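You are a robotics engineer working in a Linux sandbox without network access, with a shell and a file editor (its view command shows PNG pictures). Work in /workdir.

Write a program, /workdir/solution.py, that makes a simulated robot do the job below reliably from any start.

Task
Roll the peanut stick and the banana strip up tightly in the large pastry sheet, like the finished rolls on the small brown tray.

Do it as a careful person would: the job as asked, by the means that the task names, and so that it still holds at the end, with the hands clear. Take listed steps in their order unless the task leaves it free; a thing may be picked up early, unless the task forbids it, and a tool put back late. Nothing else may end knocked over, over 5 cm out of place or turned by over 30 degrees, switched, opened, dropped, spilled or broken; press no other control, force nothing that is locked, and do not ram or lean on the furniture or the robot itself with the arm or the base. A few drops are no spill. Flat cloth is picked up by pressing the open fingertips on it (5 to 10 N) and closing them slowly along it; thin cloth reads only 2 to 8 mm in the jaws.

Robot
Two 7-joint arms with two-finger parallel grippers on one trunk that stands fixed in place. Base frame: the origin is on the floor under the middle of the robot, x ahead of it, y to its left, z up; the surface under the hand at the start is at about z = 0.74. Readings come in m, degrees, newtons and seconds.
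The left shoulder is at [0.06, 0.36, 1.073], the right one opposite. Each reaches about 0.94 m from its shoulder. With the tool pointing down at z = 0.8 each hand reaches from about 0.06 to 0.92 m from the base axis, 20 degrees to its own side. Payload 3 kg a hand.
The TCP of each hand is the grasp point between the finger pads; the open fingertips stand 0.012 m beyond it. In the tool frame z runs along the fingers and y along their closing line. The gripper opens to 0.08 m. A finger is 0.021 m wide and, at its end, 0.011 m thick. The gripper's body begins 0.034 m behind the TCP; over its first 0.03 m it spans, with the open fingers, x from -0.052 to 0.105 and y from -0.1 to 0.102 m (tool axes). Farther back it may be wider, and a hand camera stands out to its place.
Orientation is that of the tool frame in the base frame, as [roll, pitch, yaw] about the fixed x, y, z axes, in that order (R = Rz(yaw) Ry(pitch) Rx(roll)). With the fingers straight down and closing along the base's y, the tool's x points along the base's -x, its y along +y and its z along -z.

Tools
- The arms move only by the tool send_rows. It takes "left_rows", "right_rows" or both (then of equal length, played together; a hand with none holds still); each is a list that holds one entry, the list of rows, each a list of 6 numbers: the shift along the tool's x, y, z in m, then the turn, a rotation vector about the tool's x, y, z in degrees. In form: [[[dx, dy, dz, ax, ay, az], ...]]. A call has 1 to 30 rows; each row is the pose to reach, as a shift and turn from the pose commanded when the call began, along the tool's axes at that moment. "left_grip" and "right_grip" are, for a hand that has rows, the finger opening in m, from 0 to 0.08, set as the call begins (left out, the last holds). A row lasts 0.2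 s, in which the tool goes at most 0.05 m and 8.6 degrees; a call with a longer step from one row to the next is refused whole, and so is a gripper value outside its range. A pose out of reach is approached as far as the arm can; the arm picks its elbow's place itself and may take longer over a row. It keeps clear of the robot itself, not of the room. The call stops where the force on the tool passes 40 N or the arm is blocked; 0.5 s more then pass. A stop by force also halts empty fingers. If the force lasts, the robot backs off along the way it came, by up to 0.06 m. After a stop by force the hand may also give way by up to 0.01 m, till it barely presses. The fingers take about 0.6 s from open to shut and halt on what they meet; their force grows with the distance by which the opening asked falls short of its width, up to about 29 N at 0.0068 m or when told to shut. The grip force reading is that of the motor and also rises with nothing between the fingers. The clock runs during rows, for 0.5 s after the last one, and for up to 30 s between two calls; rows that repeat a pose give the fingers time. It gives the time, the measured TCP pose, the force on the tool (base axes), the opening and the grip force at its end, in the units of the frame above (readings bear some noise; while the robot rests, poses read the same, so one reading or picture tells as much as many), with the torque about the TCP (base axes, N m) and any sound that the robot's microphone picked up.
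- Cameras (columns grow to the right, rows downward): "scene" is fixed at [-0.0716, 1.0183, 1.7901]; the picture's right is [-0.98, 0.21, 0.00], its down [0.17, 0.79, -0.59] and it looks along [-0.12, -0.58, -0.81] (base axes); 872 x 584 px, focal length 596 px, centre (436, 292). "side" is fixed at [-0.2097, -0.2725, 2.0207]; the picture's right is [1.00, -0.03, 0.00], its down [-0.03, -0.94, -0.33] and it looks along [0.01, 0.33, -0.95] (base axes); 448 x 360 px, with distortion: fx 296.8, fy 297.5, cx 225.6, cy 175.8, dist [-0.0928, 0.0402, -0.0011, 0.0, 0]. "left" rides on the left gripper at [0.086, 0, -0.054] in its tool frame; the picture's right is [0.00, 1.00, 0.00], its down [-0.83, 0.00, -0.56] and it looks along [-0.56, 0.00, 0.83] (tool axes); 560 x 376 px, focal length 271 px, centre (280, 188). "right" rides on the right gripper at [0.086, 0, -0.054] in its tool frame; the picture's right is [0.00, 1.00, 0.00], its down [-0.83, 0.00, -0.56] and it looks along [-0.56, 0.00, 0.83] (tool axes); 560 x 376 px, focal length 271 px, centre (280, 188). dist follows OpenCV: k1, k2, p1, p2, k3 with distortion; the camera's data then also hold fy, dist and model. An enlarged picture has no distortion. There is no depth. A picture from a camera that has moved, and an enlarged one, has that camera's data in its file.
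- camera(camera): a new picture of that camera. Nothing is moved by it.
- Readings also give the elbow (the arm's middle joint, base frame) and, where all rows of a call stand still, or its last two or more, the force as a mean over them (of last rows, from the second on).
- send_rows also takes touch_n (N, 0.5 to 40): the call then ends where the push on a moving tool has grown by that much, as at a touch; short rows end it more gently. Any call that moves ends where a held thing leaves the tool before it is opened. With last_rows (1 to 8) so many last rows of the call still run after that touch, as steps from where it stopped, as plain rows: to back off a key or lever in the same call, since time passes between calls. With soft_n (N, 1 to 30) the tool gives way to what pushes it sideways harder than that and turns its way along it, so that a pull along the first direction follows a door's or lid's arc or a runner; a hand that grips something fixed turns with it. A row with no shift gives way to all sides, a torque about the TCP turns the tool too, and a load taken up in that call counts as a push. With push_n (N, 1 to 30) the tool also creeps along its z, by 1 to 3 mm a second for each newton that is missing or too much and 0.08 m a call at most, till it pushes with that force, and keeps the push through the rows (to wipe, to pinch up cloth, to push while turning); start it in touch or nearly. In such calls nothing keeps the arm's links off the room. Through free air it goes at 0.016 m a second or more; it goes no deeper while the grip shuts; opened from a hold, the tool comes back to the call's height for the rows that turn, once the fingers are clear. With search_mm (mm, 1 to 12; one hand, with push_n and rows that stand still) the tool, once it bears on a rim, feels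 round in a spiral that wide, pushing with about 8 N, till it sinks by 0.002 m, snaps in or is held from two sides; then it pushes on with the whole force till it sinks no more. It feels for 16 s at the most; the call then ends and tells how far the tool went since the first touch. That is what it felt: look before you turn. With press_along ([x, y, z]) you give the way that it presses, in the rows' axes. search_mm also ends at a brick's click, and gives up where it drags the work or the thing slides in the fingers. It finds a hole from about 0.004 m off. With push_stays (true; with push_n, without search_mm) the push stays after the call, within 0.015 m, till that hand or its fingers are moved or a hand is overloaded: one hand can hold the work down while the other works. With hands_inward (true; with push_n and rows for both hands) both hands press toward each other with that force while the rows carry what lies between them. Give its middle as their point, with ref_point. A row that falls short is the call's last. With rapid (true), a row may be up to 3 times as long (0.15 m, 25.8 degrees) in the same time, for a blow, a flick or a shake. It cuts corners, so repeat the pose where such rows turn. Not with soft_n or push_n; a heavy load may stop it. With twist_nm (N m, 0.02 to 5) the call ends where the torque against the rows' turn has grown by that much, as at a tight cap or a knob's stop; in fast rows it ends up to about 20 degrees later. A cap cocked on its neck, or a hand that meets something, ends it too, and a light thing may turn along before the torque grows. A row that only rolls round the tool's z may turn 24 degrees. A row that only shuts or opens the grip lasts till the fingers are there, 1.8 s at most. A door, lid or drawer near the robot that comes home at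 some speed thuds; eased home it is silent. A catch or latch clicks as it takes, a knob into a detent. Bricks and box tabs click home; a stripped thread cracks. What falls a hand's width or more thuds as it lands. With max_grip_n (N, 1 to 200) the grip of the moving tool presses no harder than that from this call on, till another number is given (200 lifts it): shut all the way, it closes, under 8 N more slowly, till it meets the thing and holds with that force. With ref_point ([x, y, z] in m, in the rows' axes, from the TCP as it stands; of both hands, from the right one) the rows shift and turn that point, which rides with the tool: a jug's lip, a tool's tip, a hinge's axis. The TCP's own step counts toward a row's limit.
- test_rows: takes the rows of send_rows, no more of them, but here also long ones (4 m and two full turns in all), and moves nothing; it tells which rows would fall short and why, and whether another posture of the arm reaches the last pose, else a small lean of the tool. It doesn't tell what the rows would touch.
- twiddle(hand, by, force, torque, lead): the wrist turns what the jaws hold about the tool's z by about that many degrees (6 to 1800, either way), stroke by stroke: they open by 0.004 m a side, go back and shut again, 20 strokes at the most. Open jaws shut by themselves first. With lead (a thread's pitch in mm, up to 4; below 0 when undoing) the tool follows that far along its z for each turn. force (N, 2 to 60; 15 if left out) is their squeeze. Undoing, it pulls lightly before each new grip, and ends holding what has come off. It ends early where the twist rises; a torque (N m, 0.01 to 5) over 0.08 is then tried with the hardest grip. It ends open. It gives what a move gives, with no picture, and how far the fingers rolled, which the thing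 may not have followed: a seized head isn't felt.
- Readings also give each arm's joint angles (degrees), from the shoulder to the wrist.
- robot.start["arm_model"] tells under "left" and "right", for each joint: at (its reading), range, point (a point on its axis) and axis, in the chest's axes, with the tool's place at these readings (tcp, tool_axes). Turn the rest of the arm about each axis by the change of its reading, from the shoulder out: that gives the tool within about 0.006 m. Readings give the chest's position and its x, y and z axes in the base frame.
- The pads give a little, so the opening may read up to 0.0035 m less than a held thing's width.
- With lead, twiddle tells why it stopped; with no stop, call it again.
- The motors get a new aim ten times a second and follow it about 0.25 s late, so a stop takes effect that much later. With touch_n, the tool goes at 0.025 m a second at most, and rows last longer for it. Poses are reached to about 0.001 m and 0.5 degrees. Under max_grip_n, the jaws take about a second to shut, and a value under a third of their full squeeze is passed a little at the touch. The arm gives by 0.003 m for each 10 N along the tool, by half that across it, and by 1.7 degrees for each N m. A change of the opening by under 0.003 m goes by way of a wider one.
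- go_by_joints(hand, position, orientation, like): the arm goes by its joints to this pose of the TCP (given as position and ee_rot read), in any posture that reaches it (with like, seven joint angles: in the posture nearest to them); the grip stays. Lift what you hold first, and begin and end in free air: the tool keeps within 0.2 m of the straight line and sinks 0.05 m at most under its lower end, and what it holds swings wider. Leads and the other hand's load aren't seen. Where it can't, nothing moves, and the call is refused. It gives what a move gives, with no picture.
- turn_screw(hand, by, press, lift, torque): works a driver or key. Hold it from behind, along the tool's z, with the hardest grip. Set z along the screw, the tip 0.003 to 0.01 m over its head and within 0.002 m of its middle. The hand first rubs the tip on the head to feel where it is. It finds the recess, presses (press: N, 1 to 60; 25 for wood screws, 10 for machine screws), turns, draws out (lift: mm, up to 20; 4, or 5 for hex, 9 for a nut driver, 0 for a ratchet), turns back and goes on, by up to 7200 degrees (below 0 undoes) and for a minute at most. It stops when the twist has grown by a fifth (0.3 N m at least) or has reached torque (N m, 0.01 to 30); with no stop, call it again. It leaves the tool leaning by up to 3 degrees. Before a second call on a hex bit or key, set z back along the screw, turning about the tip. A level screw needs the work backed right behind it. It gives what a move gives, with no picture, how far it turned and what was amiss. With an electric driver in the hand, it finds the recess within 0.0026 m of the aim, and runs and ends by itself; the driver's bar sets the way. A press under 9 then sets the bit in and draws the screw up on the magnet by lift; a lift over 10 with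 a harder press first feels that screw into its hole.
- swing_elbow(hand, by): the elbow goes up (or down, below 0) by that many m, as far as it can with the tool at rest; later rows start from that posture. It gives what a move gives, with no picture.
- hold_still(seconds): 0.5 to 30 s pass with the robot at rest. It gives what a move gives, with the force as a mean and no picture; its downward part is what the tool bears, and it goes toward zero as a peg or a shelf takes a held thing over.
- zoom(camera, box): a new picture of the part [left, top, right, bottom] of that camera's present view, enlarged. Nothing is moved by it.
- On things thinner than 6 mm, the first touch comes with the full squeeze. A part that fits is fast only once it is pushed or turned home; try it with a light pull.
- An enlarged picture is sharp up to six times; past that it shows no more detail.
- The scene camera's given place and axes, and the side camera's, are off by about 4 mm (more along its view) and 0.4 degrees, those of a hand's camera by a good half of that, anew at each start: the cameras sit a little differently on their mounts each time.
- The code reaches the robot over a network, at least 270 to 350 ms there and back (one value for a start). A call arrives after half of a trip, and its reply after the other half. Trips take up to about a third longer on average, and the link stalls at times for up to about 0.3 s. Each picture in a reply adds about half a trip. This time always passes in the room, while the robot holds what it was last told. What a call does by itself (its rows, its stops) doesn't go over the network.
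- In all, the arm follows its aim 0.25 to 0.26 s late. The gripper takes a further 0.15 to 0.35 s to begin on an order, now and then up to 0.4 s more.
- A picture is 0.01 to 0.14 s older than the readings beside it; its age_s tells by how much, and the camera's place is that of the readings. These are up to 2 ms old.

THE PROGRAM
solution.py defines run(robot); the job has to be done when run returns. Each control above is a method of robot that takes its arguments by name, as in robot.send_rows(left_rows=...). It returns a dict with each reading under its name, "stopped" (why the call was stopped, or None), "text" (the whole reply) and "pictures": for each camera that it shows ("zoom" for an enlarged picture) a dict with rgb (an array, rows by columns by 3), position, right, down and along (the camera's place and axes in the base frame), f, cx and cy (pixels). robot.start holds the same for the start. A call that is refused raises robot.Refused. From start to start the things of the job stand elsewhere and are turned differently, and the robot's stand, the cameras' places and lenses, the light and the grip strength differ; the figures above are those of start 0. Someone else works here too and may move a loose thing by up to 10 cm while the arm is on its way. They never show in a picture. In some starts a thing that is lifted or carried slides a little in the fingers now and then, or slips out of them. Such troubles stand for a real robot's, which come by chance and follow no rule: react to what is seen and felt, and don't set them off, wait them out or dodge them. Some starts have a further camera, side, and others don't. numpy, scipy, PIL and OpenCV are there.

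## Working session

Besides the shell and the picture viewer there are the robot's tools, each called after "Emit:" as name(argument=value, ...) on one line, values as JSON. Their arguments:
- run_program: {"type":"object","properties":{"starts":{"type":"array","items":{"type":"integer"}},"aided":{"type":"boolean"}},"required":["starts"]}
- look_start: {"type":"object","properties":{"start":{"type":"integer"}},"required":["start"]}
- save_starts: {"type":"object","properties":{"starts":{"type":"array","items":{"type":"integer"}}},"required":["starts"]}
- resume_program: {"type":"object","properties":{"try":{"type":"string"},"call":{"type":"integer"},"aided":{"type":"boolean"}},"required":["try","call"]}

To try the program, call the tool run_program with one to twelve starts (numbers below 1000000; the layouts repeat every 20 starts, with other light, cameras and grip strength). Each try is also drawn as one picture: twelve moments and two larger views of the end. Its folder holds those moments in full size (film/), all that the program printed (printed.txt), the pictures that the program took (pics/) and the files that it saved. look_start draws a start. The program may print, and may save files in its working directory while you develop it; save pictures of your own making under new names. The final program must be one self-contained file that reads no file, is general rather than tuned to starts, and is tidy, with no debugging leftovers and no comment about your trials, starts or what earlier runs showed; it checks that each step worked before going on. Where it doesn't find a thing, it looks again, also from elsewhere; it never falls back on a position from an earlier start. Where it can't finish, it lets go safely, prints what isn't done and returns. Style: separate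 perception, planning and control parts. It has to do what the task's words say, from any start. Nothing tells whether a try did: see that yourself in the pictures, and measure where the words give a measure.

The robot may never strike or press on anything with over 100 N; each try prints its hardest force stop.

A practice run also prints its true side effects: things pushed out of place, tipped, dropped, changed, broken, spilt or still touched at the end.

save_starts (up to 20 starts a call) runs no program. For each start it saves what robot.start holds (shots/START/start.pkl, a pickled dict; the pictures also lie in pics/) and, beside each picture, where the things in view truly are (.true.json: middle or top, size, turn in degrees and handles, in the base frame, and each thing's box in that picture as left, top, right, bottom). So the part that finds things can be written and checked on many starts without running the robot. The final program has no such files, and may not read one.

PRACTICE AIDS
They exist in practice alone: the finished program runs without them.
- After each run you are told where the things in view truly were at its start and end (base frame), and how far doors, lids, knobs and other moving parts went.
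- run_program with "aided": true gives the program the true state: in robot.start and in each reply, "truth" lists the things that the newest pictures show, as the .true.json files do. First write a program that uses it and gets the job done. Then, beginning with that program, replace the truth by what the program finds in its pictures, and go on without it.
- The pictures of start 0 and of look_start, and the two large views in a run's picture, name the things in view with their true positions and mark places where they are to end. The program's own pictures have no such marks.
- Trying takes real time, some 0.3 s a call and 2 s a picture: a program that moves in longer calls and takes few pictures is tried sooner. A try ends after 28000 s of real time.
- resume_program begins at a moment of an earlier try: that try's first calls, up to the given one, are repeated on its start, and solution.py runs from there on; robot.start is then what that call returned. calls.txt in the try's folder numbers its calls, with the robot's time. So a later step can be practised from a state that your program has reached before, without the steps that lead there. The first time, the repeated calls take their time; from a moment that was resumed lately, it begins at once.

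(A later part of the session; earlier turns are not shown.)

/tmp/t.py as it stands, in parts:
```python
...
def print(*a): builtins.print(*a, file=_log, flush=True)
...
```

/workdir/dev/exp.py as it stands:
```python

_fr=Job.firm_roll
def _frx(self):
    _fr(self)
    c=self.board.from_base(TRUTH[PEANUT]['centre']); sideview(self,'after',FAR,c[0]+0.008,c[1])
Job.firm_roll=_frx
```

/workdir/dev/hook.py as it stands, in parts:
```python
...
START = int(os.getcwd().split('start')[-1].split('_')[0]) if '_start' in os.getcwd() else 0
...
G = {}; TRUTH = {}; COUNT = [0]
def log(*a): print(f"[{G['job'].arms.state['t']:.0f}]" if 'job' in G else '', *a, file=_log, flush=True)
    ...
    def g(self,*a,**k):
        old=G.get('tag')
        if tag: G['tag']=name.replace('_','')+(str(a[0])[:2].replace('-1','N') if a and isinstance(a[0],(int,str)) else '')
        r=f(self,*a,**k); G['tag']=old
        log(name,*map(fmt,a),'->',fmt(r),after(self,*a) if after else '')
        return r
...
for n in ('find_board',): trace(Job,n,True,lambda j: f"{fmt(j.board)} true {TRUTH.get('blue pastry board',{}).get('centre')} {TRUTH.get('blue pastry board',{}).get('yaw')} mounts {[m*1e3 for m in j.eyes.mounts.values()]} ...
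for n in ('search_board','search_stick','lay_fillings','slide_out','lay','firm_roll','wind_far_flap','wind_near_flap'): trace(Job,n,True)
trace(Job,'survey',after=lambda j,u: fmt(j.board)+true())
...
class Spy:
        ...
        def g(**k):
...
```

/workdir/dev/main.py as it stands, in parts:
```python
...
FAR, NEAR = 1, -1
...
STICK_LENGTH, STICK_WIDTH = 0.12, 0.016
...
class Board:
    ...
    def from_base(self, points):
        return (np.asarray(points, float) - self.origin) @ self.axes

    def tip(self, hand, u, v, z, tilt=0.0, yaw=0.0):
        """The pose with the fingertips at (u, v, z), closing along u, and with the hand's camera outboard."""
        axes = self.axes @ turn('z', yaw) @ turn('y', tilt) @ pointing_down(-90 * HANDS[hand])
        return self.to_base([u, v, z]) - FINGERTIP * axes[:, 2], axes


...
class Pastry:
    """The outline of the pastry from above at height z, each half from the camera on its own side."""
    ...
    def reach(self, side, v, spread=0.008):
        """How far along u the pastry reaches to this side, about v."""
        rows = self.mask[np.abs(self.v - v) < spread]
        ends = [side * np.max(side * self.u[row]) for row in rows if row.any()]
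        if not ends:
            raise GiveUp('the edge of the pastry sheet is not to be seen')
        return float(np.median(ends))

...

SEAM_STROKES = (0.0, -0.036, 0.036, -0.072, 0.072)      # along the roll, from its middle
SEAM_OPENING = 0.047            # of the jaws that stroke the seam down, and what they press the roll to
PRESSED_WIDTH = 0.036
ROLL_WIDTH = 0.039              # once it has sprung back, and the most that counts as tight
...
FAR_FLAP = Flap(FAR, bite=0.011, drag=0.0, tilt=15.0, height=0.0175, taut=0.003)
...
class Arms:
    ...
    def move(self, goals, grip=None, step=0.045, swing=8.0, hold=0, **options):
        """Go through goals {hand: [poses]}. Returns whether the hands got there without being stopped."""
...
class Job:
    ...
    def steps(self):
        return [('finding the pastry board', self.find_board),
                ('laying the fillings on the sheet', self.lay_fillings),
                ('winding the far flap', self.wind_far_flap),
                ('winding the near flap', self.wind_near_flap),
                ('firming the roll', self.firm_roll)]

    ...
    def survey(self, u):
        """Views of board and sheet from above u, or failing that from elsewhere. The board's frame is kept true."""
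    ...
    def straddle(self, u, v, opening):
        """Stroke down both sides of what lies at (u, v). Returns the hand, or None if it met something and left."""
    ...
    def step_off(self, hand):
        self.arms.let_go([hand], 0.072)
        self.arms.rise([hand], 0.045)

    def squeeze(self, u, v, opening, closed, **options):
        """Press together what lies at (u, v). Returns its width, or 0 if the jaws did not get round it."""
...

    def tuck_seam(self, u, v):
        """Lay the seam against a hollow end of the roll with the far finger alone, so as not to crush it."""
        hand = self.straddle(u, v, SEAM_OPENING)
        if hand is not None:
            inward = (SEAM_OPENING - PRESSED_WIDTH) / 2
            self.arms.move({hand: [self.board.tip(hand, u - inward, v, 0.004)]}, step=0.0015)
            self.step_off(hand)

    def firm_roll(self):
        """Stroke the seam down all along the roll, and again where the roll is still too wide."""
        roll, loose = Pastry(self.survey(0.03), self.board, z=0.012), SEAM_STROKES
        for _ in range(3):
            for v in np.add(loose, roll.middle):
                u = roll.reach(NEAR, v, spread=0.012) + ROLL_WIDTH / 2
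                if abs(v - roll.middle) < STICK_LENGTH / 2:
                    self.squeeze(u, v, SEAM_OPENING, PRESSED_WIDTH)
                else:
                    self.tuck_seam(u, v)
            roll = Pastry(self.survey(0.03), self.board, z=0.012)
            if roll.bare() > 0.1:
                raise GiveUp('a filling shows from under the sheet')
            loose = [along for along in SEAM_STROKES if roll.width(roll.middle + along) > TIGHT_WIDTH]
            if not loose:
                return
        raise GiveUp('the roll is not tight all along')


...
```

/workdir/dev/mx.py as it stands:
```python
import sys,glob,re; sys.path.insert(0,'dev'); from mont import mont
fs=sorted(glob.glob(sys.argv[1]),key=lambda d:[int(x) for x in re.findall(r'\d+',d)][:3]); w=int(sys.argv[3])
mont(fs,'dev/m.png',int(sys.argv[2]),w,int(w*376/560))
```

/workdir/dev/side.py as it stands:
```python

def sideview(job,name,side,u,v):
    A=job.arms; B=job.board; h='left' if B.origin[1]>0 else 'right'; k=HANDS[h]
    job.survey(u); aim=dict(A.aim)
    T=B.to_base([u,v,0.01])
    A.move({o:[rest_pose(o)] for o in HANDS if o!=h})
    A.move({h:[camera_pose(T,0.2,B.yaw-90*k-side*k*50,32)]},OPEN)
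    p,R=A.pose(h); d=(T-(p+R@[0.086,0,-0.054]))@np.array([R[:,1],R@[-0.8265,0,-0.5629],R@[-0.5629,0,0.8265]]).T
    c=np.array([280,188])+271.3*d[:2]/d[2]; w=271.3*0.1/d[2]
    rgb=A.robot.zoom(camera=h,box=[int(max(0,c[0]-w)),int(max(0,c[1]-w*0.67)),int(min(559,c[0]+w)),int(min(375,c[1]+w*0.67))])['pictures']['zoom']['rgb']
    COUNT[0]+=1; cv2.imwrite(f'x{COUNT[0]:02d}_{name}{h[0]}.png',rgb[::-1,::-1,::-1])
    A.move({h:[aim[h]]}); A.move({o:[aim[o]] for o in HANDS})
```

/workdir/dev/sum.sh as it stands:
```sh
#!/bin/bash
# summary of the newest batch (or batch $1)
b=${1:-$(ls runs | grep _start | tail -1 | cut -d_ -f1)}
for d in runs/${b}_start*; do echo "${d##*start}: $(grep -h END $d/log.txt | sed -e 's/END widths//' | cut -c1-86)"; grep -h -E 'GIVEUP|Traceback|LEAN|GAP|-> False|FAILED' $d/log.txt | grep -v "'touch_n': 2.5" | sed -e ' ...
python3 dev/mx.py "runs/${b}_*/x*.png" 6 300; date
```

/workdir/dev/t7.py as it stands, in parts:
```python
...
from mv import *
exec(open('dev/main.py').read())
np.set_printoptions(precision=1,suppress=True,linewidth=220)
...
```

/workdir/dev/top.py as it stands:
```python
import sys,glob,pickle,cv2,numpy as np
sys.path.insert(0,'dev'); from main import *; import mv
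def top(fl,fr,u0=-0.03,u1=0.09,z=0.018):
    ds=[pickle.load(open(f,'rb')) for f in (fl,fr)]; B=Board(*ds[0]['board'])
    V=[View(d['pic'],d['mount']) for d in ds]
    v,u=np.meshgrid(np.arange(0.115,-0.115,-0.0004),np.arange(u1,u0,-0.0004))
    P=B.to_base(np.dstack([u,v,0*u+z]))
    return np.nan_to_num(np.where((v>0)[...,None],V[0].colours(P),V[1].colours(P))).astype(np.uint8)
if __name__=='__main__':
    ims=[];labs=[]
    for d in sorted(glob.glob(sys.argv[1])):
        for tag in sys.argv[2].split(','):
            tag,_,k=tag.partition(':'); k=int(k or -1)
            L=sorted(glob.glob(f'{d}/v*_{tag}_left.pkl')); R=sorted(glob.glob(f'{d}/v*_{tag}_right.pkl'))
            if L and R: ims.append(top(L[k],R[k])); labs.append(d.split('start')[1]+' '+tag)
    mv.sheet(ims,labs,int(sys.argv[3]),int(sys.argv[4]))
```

View /workdir/dev/m.png

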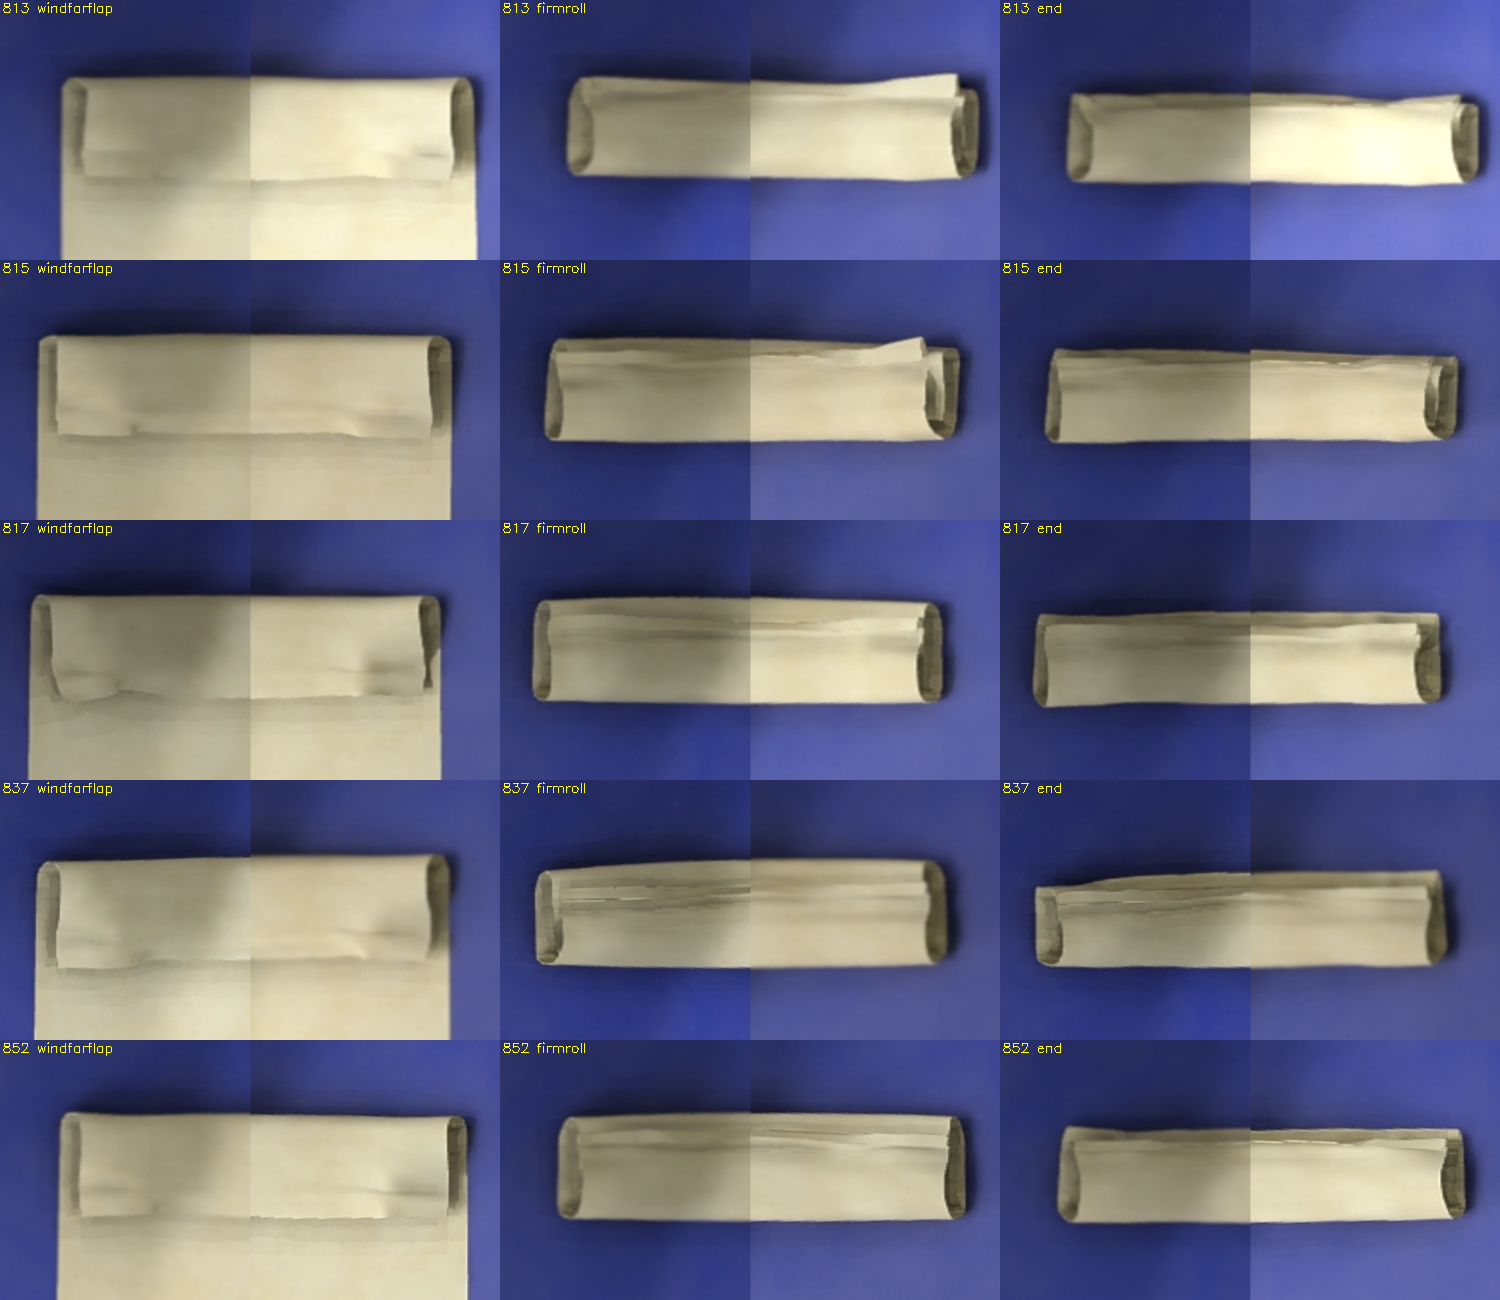

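```bash
cd /workdir; grep -n -A14 "def firm_bundle" dev/old/main5.py; python3 - <<'EOF'
s=open('dev/main.py').read()
old=s[s.index('    def tuck_seam'):s.index('    def firm_roll')]
new='''    def tuck(self, side, face, v):
        """Stroke an edge down against the bundle's face on this side, with one finger so as not to crush it."""
        u = face - side * SEAM_OPENING / 2
        hand = self.straddle(u + side * TUCK_GAP, v, SEAM_OPENING)
        if hand is not None:
            self.arms.move({hand: [self.board.tip(hand, u, v, 0.004)]}, step=0.0015)
            self.step_off(hand)

    def tuck_far_flap(self):
        """Turn the wound flap's edge down, lest the other flap push it back."""
        bundle = Pastry(self.survey(0.03), self.board, z=0.015)
        for v in np.add(TUCK_STROKES, bundle.middle):
            self.tuck(NEAR, bundle.reach(FAR, v, spread=0.012) - BUNDLE_WIDTH, v)

'''
s=s.replace(old,new)
s=s.replace('''                u = roll.reach(NEAR, v, spread=0.012) + ROLL_WIDTH / 2
                if abs(v - roll.middle) < STICK_LENGTH / 2:
                    self.squeeze(u, v, SEAM_OPENING, PRESSED_WIDTH)
                else:
                    self.tuck_seam(u, v)
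''','''                near = roll.reach(NEAR, v, spread=0.012)
                if abs(v - roll.middle) < STICK_LENGTH / 2:
                    self.squeeze(near + ROLL_WIDTH / 2, v, SEAM_OPENING, PRESSED_WIDTH)
                else:
                    self.tuck(FAR, near + BUNDLE_WIDTH, v)
''')
s=s.replace('''SEAM_STROKES =''','''TUCK_STROKES = (0.0, -0.042, 0.042)                     # along the bundle, from its middle
TUCK_GAP = 0.005                # between the bundle and the finger that comes down beside it
BUNDLE_WIDTH = 0.0375

SEAM_STROKES =''',1)
s=s.replace('''                ('winding the near flap\'''','''                ('tucking its edge down', self.tuck_far_flap),
                ('winding the near flap\'''',1)
open('dev/main.py','w').write(s)
h=open('dev/hook.py').read()
h=h.replace("'firm_roll','wind_far_flap'","'firm_roll','tuck_far_flap','wind_far_flap'")
open('dev/hook.py','w').write(h)
EOF
cat dev/main.py dev/hook.py dev/side.py dev/exp.py > solution.py; python3 -c "import solution"
```

```text
848:    def firm_bundle(self):
849-        """Stroke the end of the inner flap down beside the fillings."""
850-        bundle = Pastry(self.survey(0.04), self.board, z=0.012)
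851-        v = bundle.edge(NEAR).v
852-        self.squeeze(bundle.reach(FAR, v, spread=0.04) - 0.0185, v, 0.044, 0.0345)
853-
854-    def firm_roll(self):
855-        """Stroke the seam down all along the roll, and again where the roll is still too wide."""
856-        roll, loose = Pastry(self.survey(0.03), self.board, z=0.012), SEAM_STROKES
857-        for _ in range(3):
858-            for v in np.add(loose, roll.middle):
859-                self.squeeze(roll.reach(NEAR, v, spread=0.012) + 0.0195, v, 0.047, 0.036)
860-            roll = Pastry(self.survey(0.03), self.board, z=0.012)
861-            if roll.bare() > 0.1:
862-                raise GiveUp('a filling shows from under the sheet')
```

Emit:
run_program(starts=[815,817,837,852,1000,1063], aided=true)

```text
start 815: the program ran to its end; ended at 318 s after 178 calls; force stops 0; side effects: none; picture: runs/055_start815/film.png
truly, at the start (base frame, m): large pastry sheet middle [0.479, -0.05, 0.756]; peanut stick middle [0.417, 0.29, 0.748], turned 62.0 degrees; banana strip middle [0.563, 0.21, 0.752], turned -90.0 degrees; filling dish middle [0.535, 0.21, 0.745], turned -90.0 degrees; blue pastry board middle [0.483, -0.054, 0.748], turned -88.0 degrees; finished pastry roll middle [0.767, 0.005, 0.754], turned -75.0 degrees; small brown tray middle [0.797, 0.011, 0.751], turned -78.0 degrees; finished pastry roll middle [0.824, 0.017, 0.754], turned -82.0 degrees
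truly, at the end (base frame, m): large pastry sheet middle [0.515, -0.052, 0.767]; peanut stick middle [0.504, -0.056, 0.765], turned 91.0 degrees; banana strip middle [0.52, -0.053, 0.765], turned -89.0 degrees; filling dish middle [0.535, 0.21, 0.745], turned -90.0 degrees; blue pastry board middle [0.483, -0.054, 0.748], turned -88.0 degrees; finished pastry roll middle [0.767, 0.005, 0.754], turned -75.0 degrees; small brown tray middle [0.797, 0.011, 0.751], turned -78.0 degrees; finished pastry roll middle [0.824, 0.017, 0.754], turned -82.0 degrees

start 817: the program ran to its end; ended at 343 s after 192 calls; force stops 0; side effects: none; picture: runs/055_start817/film.png
truly, at the start (base frame, m): large pastry sheet middle [0.429, -0.1, 0.756]; peanut stick middle [0.45, 0.174, 0.752], turned -104.0 degrees; banana strip middle [0.528, 0.141, 0.752], turned -104.0 degrees; filling dish middle [0.477, 0.167, 0.745], turned -104.0 degrees; blue pastry board middle [0.447, -0.105, 0.748], turned -89.0 degrees; finished pastry roll middle [0.705, 0.003, 0.754], turned -85.0 degrees; small brown tray middle [0.735, 0.004, 0.751], turned -88.0 degrees; finished pastry roll middle [0.763, 0.005, 0.754], turned -92.0 degrees
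truly, at the end (base frame, m): large pastry sheet middle [0.471, -0.098, 0.767]; peanut stick middle [0.464, -0.097, 0.765], turned -90.0 degrees; banana strip middle [0.48, -0.098, 0.765], turned -90.0 degrees; filling dish middle [0.477, 0.167, 0.745], turned -104.0 degrees; blue pastry board middle [0.448, -0.105, 0.748], turned -89.0 degrees; finished pastry roll middle [0.705, 0.003, 0.754], turned -85.0 degrees; small brown tray middle [0.735, 0.004, 0.751], turned -88.0 degrees; finished pastry roll middle [0.763, 0.005, 0.754], turned -92.0 degrees

start 837: the program ran to its end; ended at 325 s after 185 calls; force stops 0; side effects: none; picture: runs/055_start837/film.png
truly, at the start (base frame, m): large pastry sheet middle [0.429, -0.1, 0.756]; peanut stick middle [0.45, 0.174, 0.752], turned -104.0 degrees; banana strip middle [0.528, 0.141, 0.752], turned -104.0 degrees; blue pastry board middle [0.447, -0.105, 0.748], turned -89.0 degrees; finished pastry roll middle [0.705, 0.003, 0.754], turned -85.0 degrees; small brown tray middle [0.735, 0.004, 0.751], turned -88.0 degrees; finished pastry roll middle [0.763, 0.005, 0.754], turned -92.0 degrees; filling dish middle [0.477, 0.167, 0.745], turned -104.0 degrees
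truly, at the end (base frame, m): large pastry sheet middle [0.475, -0.1, 0.768]; peanut stick middle [0.466, -0.101, 0.765], turned -90.0 degrees; banana strip middle [0.482, -0.103, 0.765], turned -90.0 degrees; filling dish middle [0.477, 0.167, 0.745], turned -104.0 degrees; blue pastry board middle [0.448, -0.105, 0.748], turned -89.0 degrees; finished pastry roll middle [0.705, 0.003, 0.754], turned -85.0 degrees; small brown tray middle [0.735, 0.004, 0.751], turned -88.0 degrees; finished pastry roll middle [0.763, 0.005, 0.754], turned -92.0 degrees

start 852: the program ran to its end; ended at 336 s after 186 calls; force stops 0; side effects: none; picture: runs/055_start852/film.png
truly, at the start (base frame, m): large pastry sheet middle [0.329, 0.0, 0.756]; peanut stick middle [0.328, 0.275, 0.752], turned -88.0 degrees; banana strip middle [0.413, 0.26, 0.752], turned -90.0 degrees; filling dish middle [0.385, 0.26, 0.745], turned -90.0 degrees; blue pastry board middle [0.345, 0.007, 0.748], turned -92.0 degrees; finished pastry roll middle [0.598, 0.059, 0.754], turned -86.0 degrees; small brown tray middle [0.628, 0.06, 0.751], turned -89.0 degrees; finished pastry roll middle [0.656, 0.06, 0.754], turned -93.0 degrees
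truly, at the end (base frame, m): large pastry sheet middle [0.369, -0.002, 0.767]; peanut stick middle [0.361, -0.002, 0.765], turned -91.0 degrees; banana strip middle [0.377, -0.002, 0.765], turned -91.0 degrees; filling dish middle [0.385, 0.262, 0.745], turned -89.0 degrees; blue pastry board middle [0.345, 0.007, 0.748], turned -92.0 degrees; finished pastry roll middle [0.598, 0.059, 0.754], turned -86.0 degrees; small brown tray middle [0.628, 0.06, 0.751], turned -89.0 degrees; finished pastry roll middle [0.656, 0.06, 0.754], turned -93.0 degrees

start 1000: the program ran to its end; ended at 340 s after 185 calls; force stops 0; side effects: none; picture: runs/055_start1000/film.png
truly, at the start (base frame, m): large pastry sheet middle [0.429, 0.0, 0.756]; peanut stick middle [0.43, 0.288, 0.752], turned -89.0 degrees; banana strip middle [0.353, 0.304, 0.748], turned -64.0 degrees; blue pastry board middle [0.444, 0.011, 0.748], turned -93.0 degrees; finished pastry roll middle [0.704, 0.088, 0.754], turned -73.0 degrees; small brown tray middle [0.734, 0.096, 0.751], turned -76.0 degrees; finished pastry roll middle [0.76, 0.102, 0.754], turned -80.0 degrees; filling dish middle [0.458, 0.288, 0.745], turned -89.0 degrees
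truly, at the end (base frame, m): large pastry sheet middle [0.469, 0.0, 0.767]; peanut stick middle [0.461, 0.0, 0.765], turned -90.0 degrees; banana strip middle [0.477, 0.001, 0.765], turned -90.0 degrees; filling dish middle [0.458, 0.288, 0.745], turned -89.0 degrees; blue pastry board middle [0.444, 0.011, 0.748], turned -93.0 degrees; finished pastry roll middle [0.704, 0.088, 0.754], turned -73.0 degrees; small brown tray middle [0.734, 0.096, 0.751], turned -76.0 degrees; finished pastry roll middle [0.76, 0.102, 0.754], turned -80.0 degrees

start 1063: the program ran to its end; ended at 327 s after 178 calls; force stops 0; side effects: none; picture: runs/055_start1063/film.png
truly, at the start (base frame, m): large pastry sheet middle [0.479, -0.05, 0.756]; peanut stick middle [0.496, 0.232, 0.752], turned -83.0 degrees; banana strip middle [0.423, 0.189, 0.748], turned 125.0 degrees; blue pastry board middle [0.475, -0.047, 0.748], turned -89.0 degrees; filling dish middle [0.523, 0.236, 0.745], turned -83.0 degrees; finished pastry roll middle [0.755, 0.013, 0.754], turned -77.0 degrees; small brown tray middle [0.785, 0.018, 0.751], turned -80.0 degrees
truly, at the end (base frame, m): large pastry sheet middle [0.499, -0.051, 0.767]; peanut stick middle [0.488, -0.048, 0.765], turned -92.0 degrees; banana strip middle [0.504, -0.051, 0.765], turned 88.0 degrees; filling dish middle [0.523, 0.236, 0.745], turned -83.0 degrees; blue pastry board middle [0.475, -0.047, 0.748], turned -89.0 degrees; finished pastry roll middle [0.755, 0.013, 0.754], turned -77.0 degrees; small brown tray middle [0.785, 0.018, 0.751], turned -80.0 degrees; finished pastry roll middle [0.813, 0.023, 0.754], turned -84.0 degrees
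```

```bash
cd /workdir; bash dev/sum.sh; cp dev/m.png dev/m2.png; python3 dev/top.py 'runs/055_*' windfarflap,windnearflap:0,firmroll:0,end 4 400
```

```text
1000: [336]  [40.5 41.  39.  38.  38.5 39.  38.  38.  38.8 40.  41.5] bare 0.002725637704133
1063: [322]  [43.3 42.5 41.  41.5 42.  42.5 41.8 40.5 40.  40.5 41.5] bare 0.001793440555532
815: [314]  [39.8 38.  37.5 38.8 40.5 40.8 39.5 39.  38.5 39.  37.8] bare 0.000515347160398
817: [338]  [40.5 39.5 38.3 38.  38.3 38.5 38.  38.5 38.5 39.5 40.5] bare 0.004771599670251
[121]    MOVE FAILED stopped in row 8 (left hand): the force on the tool changed by as much as was asked [('left', array([0.3, 0.3, 3. ]))] {'step': 0.003, 'touch_n': 4}
837: [319]  [40.8 41.  40.  39.5 40.  38.5 38.5 38.5 38.5 40.  40. ] bare 0.004534063736597
[107]    MOVE FAILED stopped in row 8 (left hand): the force on the tool changed by as much as was asked [('left', array([-0.1,  0.5,  3. ]))] {'step': 0.003, 'touch_n': 4}
852: [329]  [39.  39.  37.5 38.  40.3 40.  40.5 39.5 38.8 39.8 42. ] bare 0.004239557186762
   wide grasp [88.6] laype 0.0181
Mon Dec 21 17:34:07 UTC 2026
```

View /workdir/dev/m.png

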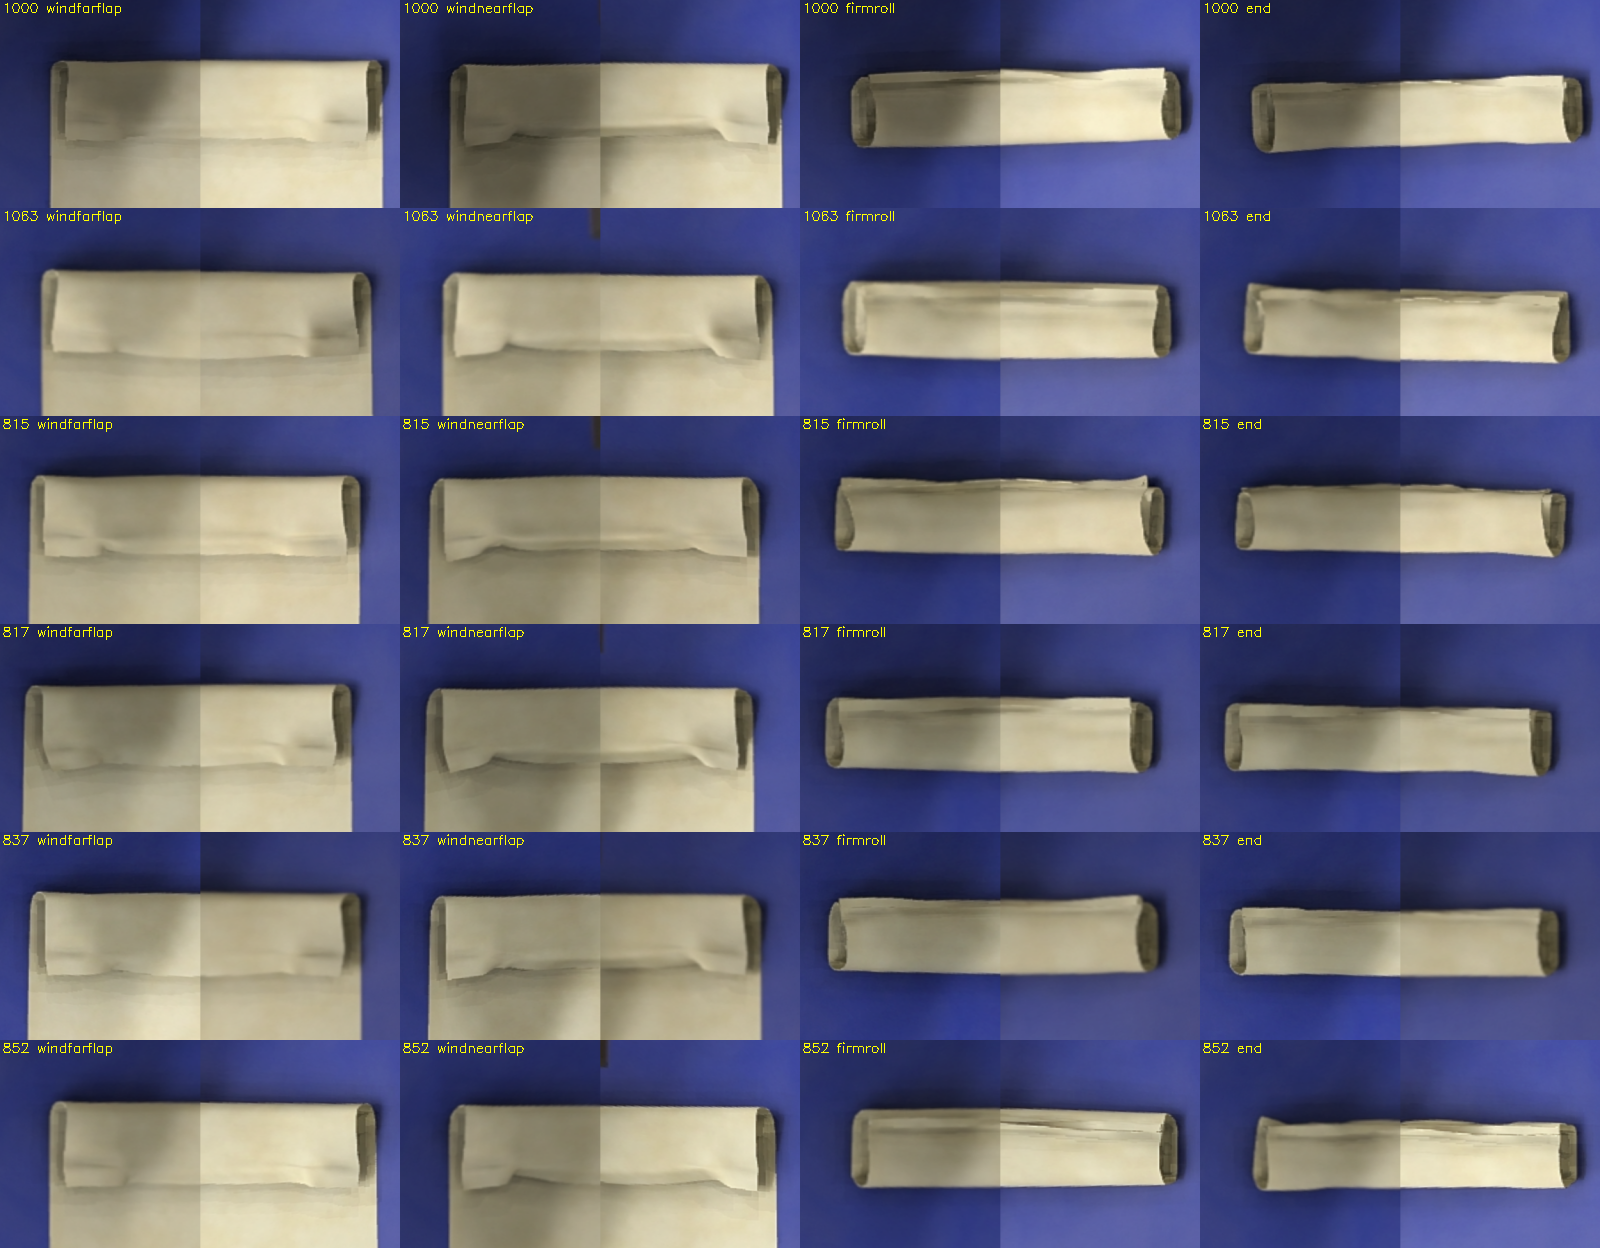

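View /workdir/dev/m2.png

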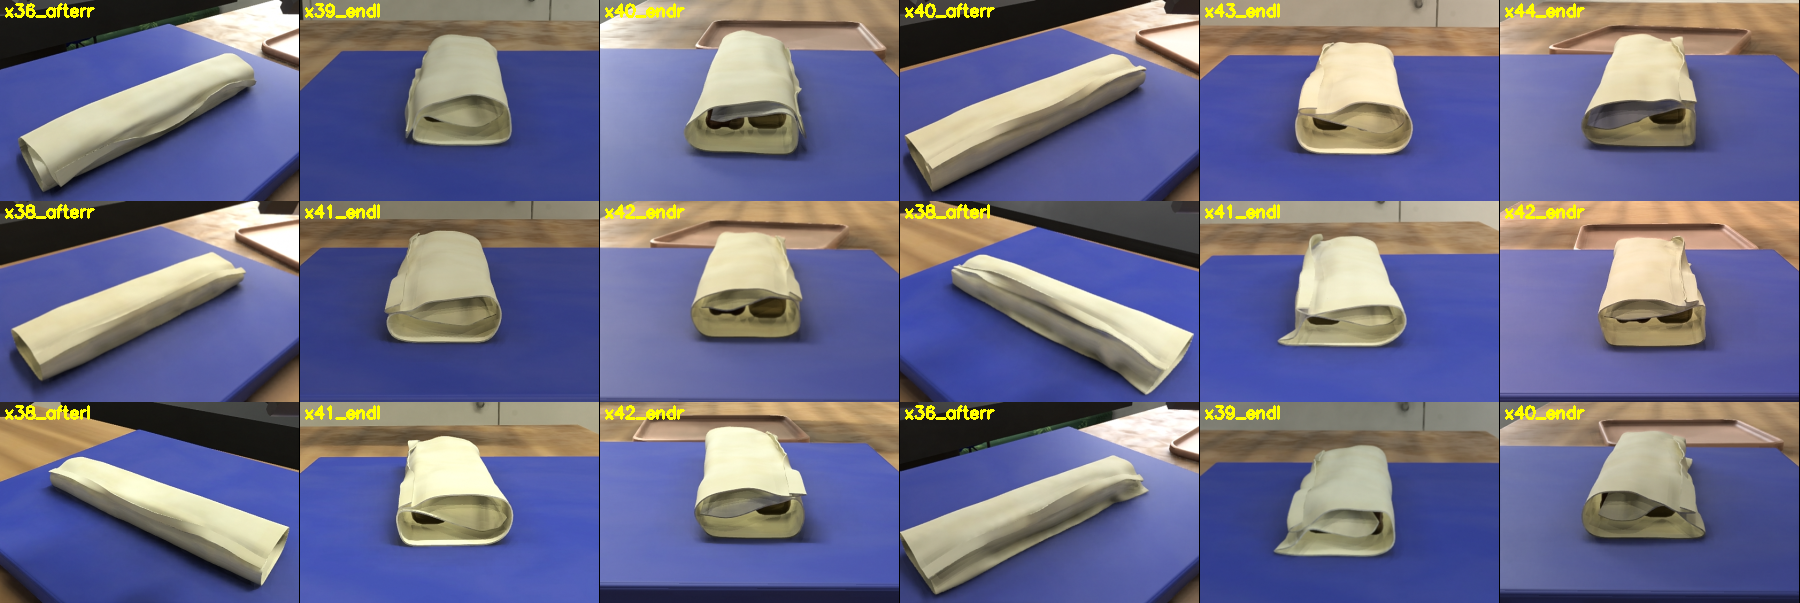

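```bash
cd /workdir; for s in 1063 852 817; do grep -h -E "survey" runs/055_start$s/log.txt | tail -9 | head -6 | cut -c1-150; grep tuckfar runs/055_start$s/calls.log | grep -E "touch_n|_rows': 4\}" | cut -c1-130; done
```

```text
[139] survey 60.0 -> . Board([474.1 -47.2] 0.49) sheet u[121. 120. -50. -48.] v-4 p[31. -2.  9.] b[47. -4.  9.]
[173] survey 36.9 -> . Board([474.  -46.9] 0.46) sheet u[ 54.  55. -49. -48.] v-4 p[24. -2.  9.] b[44. -4.  9.]
[176] survey 30.0 -> . Board([473.9 -47. ] 0.53) sheet u[ 54.  55. -49. -48.] v-4 p[24. -2.  9.] b[44. -4.  9.]
[214] survey -20.0 -> . Board([473.7 -47.6] 0.43) sheet u[ 56.  56. -49. -47.] v-3 p[25. -2.  9.] b[44. -4.  9.]
[239] survey 34.5 -> . Board([474.1 -47.3] 0.48) sheet u[46. 49.  7.  4.] v-3 p[16. -2.  9.] b[35. -4.  9.]
[241] survey 30.0 -> . Board([474. -47.] 0.57) sheet u[46. 49.  7.  4.] v-4 p[16. -2.  9.] b[35. -4.  9.]
[185.3] tuckfarflap send_rows {'touch_n': 6, 'right_rows': 8} | r [35.5 -3.3  4.3] F[-0.2, 0.2, 0.8] w 0.0474 g 0.1 E[ 36 -48 113]
[190.4] tuckfarflap send_rows {'right_rows': 4} | r [40.4 -4.2 49.3] F[0.2, 0.9, -0.2] w 0.0714 g 0.0 E[ 35 -48 115] q[-37  72  76
[195.5] tuckfarflap send_rows {'touch_n': 6, 'right_rows': 7} | r [ 34.5 -44.7   3.5] F[-0.9, -0.1, 0.7] w 0.0475 g 0.1 E[ 34 -51 
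[197.3] tuckfarflap send_rows {'right_rows': 4} | r [ 38.5 -45.2   4.1] F[0.1, 0.5, -0.5] w 0.0475 g 0.1 E[ 34 -51 113] q[-41  74 
[200.8] tuckfarflap send_rows {'right_rows': 4} | r [ 38.6 -45.2  48.7] F[0.4, -0.6, -0.2] w 0.0713 g 0.0 E[ 34 -51 115] q[-44  72
[205.8] tuckfarflap send_rows {'touch_n': 6, 'right_rows': 8} | r [34.8 38.1  2.9] F[-0.3, 0.3, 0.1] w 0.0476 g 0.0 E[ 37 -44 112]
[207.5] tuckfarflap send_rows {'right_rows': 4} | r [39.2 38.2  3.4] F[0.3, 0.4, 0.0] w 0.0476 g 0.1 E[ 37 -44 112] q[-28  77  71 
[211.1] tuckfarflap send_rows {'right_rows': 4} | r [39.8 39.3 48.2] F[0.2, 0.4, 0.1] w 0.0717 g 0.1 E[ 37 -45 114] q[-30  74  75 
[156] survey 60.0 -> . Board([344.2   7.1] -1.78) sheet u[123. 120. -49. -47.] v-7 p[33. -7.  9.] b[49. -7.  9.]
[188] survey 39.0 -> . Board([343.9   6.8] -1.78) sheet u[ 57. -48. -47.  55.] v-7 p[26. -7.  9.] b[44. -5.  9.]
[191] survey 30.0 -> . Board([344.1   6.7] -1.82) sheet u[ 56. -49. -47.  55.] v-7 p[26. -7.  9.] b[44. -5.  9.]
[227] survey -20.0 -> . Board([343.8   6.2] -1.82) sheet u[ 57. -48. -47.  55.] v-6 p[26. -6.  9.] b[44. -5.  9.]
[251] survey 35.0 -> . Board([343.9   6.7] -1.74) sheet u[49. 51.  5.  8.] v-8 p[19. -8.  9.] b[37. -8.  9.]
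[254] survey 30.0 -> . Board([343.9   6.7] -1.78) sheet u[49. 51.  5.  8.] v-8 p[19. -8.  9.] b[37. -8.  9.]
[199.5] tuckfarflap send_rows {'touch_n': 6, 'left_rows': 8} | l [36.3 -6.9  4.5] F[0.1, 0.4, 0.9] w 0.0468 g 0.2 E[ 37  45 113] q
[204.3] tuckfarflap send_rows {'left_rows': 4} | l [39.7 -5.4 49.3] F[0.1, -0.8, -0.5] w 0.0721 g 0.0 E[ 36  46 115] q[-33  73  78
[209.3] tuckfarflap send_rows {'touch_n': 6, 'left_rows': 7} | l [ 35.3 -48.8   3.7] F[-0.9, -0.5, 0.4] w 0.0469 g 0.0 E[ 38  41 1
[214.2] tuckfarflap send_rows {'left_rows': 4} | l [ 39.5 -48.4  49.1] F[0.9, 0.0, -0.4] w 0.072 g 0.2 E[ 37  42 115] q[-25  74  7
[219.6] tuckfarflap send_rows {'touch_n': 6, 'left_rows': 8} | l [35.6 35.   4.6] F[0.3, -0.2, 0.1] w 0.0469 g 0.1 E[ 35  49 114] 
[221.2] tuckfarflap send_rows {'left_rows': 4} | l [41.3 35.   4.2] F[0.0, -0.1, 0.7] w 0.0469 g 0.0 E[ 35  48 114] q[-37  74  72 
[224.7] tuckfarflap send_rows {'left_rows': 4} | l [41.4 35.6 49. ] F[1.4, -0.3, -0.7] w 0.0719 g 0.0 E[ 34  49 116] q[-40  72  78
[160] survey 60.0 -> . Board([ 446.9 -106.4] 0.57) sheet u[121. 121. -48. -48.] v8 p[32.  8.  9.] b[48.  8.  9.]
[194] survey 38.8 -> . Board([ 447.1 -105.9] 0.37) sheet u[ 57.  55. -47. -48.] v7 p[26.  8.  9.] b[45.  8.  9.]
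[196] survey 30.0 -> . Board([ 447.1 -106.3] 0.40) sheet u[ 57.  55. -47. -48.] v8 p[26.  8.  9.] b[45.  8.  9.]
[234] survey -20.0 -> . Board([ 446.9 -106.9] 0.39) sheet u[ 58.  56. -47. -47.] v9 p[26.  9.  9.] b[45.  9.  9.]
[257] survey 35.5 -> . Board([ 447.  -105.8] 0.40) sheet u[48. 48.  7.  4.] v8 p[17.  9.  9.] b[37.  8.  9.]
[260] survey 30.0 -> . Board([ 447. -106.] 0.35) sheet u[49. 48.  7.  5.] v8 p[17.  9.  9.] b[37.  8.  9.]
[205.6] tuckfarflap send_rows {'touch_n': 6, 'right_rows': 8} | r [36.6  5.9  3.9] F[-0.1, -0.1, -0.7] w 0.047 g 0.0 E[ 34 -53 111
[210.8] tuckfarflap send_rows {'right_rows': 4} | r [40.6  6.1 50.1] F[0.2, 0.5, -0.1] w 0.0723 g 0.0 E[ 33 -54 113] q[-48  76  79
[216.1] tuckfarflap send_rows {'touch_n': 6, 'right_rows': 8} | r [ 36.9 -36.7   3.7] F[0.4, -0.7, -0.7] w 0.0469 g 0.1 E[ 31 -56 
[217.7] tuckfarflap send_rows {'right_rows': 4} | r [ 41.1 -36.1   4. ] F[0.3, -1.0, -0.3] w 0.0469 g 0.0 E[ 31 -56 112] q[-52  77
[221.2] tuckfarflap send_rows {'right_rows': 4} | r [ 40.9 -36.3  48.3] F[-0.1, 0.5, 0.0] w 0.072 g 0.0 E[ 30 -57 114] q[-55  75  
[225.9] tuckfarflap send_rows {'touch_n': 6, 'right_rows': 7} | r [34.6 48.6  5.2] F[-0.3, 0.0, -0.3] w 0.047 g 0.0 E[ 36 -50 111]
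[227.6] tuckfarflap send_rows {'right_rows': 4} | r [39.8 48.3  3.9] F[0.1, 0.0, -0.4] w 0.047 g 0.0 E[ 35 -50 111] q[-39  79  73 
[231.1] tuckfarflap send_rows {'right_rows': 4} | r [40.4 48.9 49.6] F[0.5, 0.7, -1.1] w 0.072 g 0.1 E[ 35 -50 113] q[-41  77  79 
```

```bash
cd /workdir; cp dev/main.py dev/old/main8.py; cat > dev/exp.py <<'EOF'

VAR=START%3
if VAR in (0,2): FAR_FLAP.taut=-0.001
def _tuck(self):
    G['tag']='tuckfarflap'
    bundle = Pastry(self.survey(0.03), self.board, z=0.015)
    if VAR in (1,2):
        far=bundle.reach(FAR,bundle.middle,spread=0.04)
        self.squeeze(far-0.019, bundle.middle, SEAM_OPENING, 0.0355)
        bundle = Pastry(self.survey(0.03), self.board, z=0.015)
    for v in np.add(TUCK_STROKES[::-1], bundle.middle):
        self.tuck(NEAR, bundle.reach(FAR, v, spread=0.012) - 0.0355, v)
    G['tag']=None
Job.tuck_far_flap=_tuck
_fr=Job.firm_roll
def _frx(self):
    _fr(self)
    c=self.board.from_base(TRUTH[PEANUT]['centre']); sideview(self,'after',FAR,c[0]+0.008,c[1])
Job.firm_roll=_frx
EOF
cat > dev/gaps.py <<'EOF'
import sys,glob,re,numpy as np
for d in sorted(glob.glob(sys.argv[1]),key=lambda d:(int(d.split('start')[1])%int(sys.argv[2]),d)):
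    L=open(d+'/log.txt').read().split('\n'); i=[k for k,l in enumerate(L) if 'scoop_edge' in l][-1]
    pre=[l for l in L[:i] if ' survey' in l][-1:]; out=[]; last=None
    for l in pre+[l for l in L[i:] if ' survey' in l]:
        m=re.search(r'sheet u\[(.*?)\] v\S+ p\[(.*?)\] b\[(.*?)\]',l)
        if not m: continue
        u,p,b=[np.array(g.split(),float) for g in m.groups()]; u=np.sort(u)
        s=f"n{p[0]-8-u[:2].mean():.0f} g{b[0]-p[0]-16:.0f} f{u[2:].mean()-b[0]-8:.1f}"
        if s!=last: out.append(s)
        last=s
    print(d.split('start')[1],int(d.split('start')[1])%int(sys.argv[2]),' | '.join(out))
EOF
python3 dev/gaps.py 'runs/055_*' 1; cat dev/main.py dev/hook.py dev/side.py dev/exp.py > solution.py; python3 -c "import solution"
```

```text
1000 0 n74 g0 f65.0 | n67 g3 f4.0 | n67 g3 f3.5 | n68 g2 f3.0 | n3 g1 f6.0 | n3 g2 f5.0 | n5 g0 f2.5 | n6 g0 f1.5 | n6 g0 f2.0
1063 0 n72 g0 f65.5 | n64 g4 f2.5 | n65 g3 f4.0 | n2 g3 f4.5 | n2 g0 f8.0
815 0 n74 g0 f64.0 | n69 g2 f3.0 | n71 g0 f4.0 | n3 g0 f10.5 | n3 g0 f2.5
817 0 n72 g0 f65.0 | n66 g3 f3.0 | n65 g3 f4.0 | n4 g4 f3.0 | n3 g4 f3.5 | n6 g0 f1.5 | n6 g0 f2.0
837 0 n72 g-1 f66.0 | n66 g3 f4.0 | n65 g4 f4.0 | n68 g2 f3.5 | n2 g1 f9.0 | n3 g0 f4.0 | n4 g-1 f4.0
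852 0 n73 g0 f64.5 | n66 g2 f4.0 | n66 g2 f3.5 | n66 g2 f4.0 | n4 g2 f5.0 | n4 g0 f4.5
```

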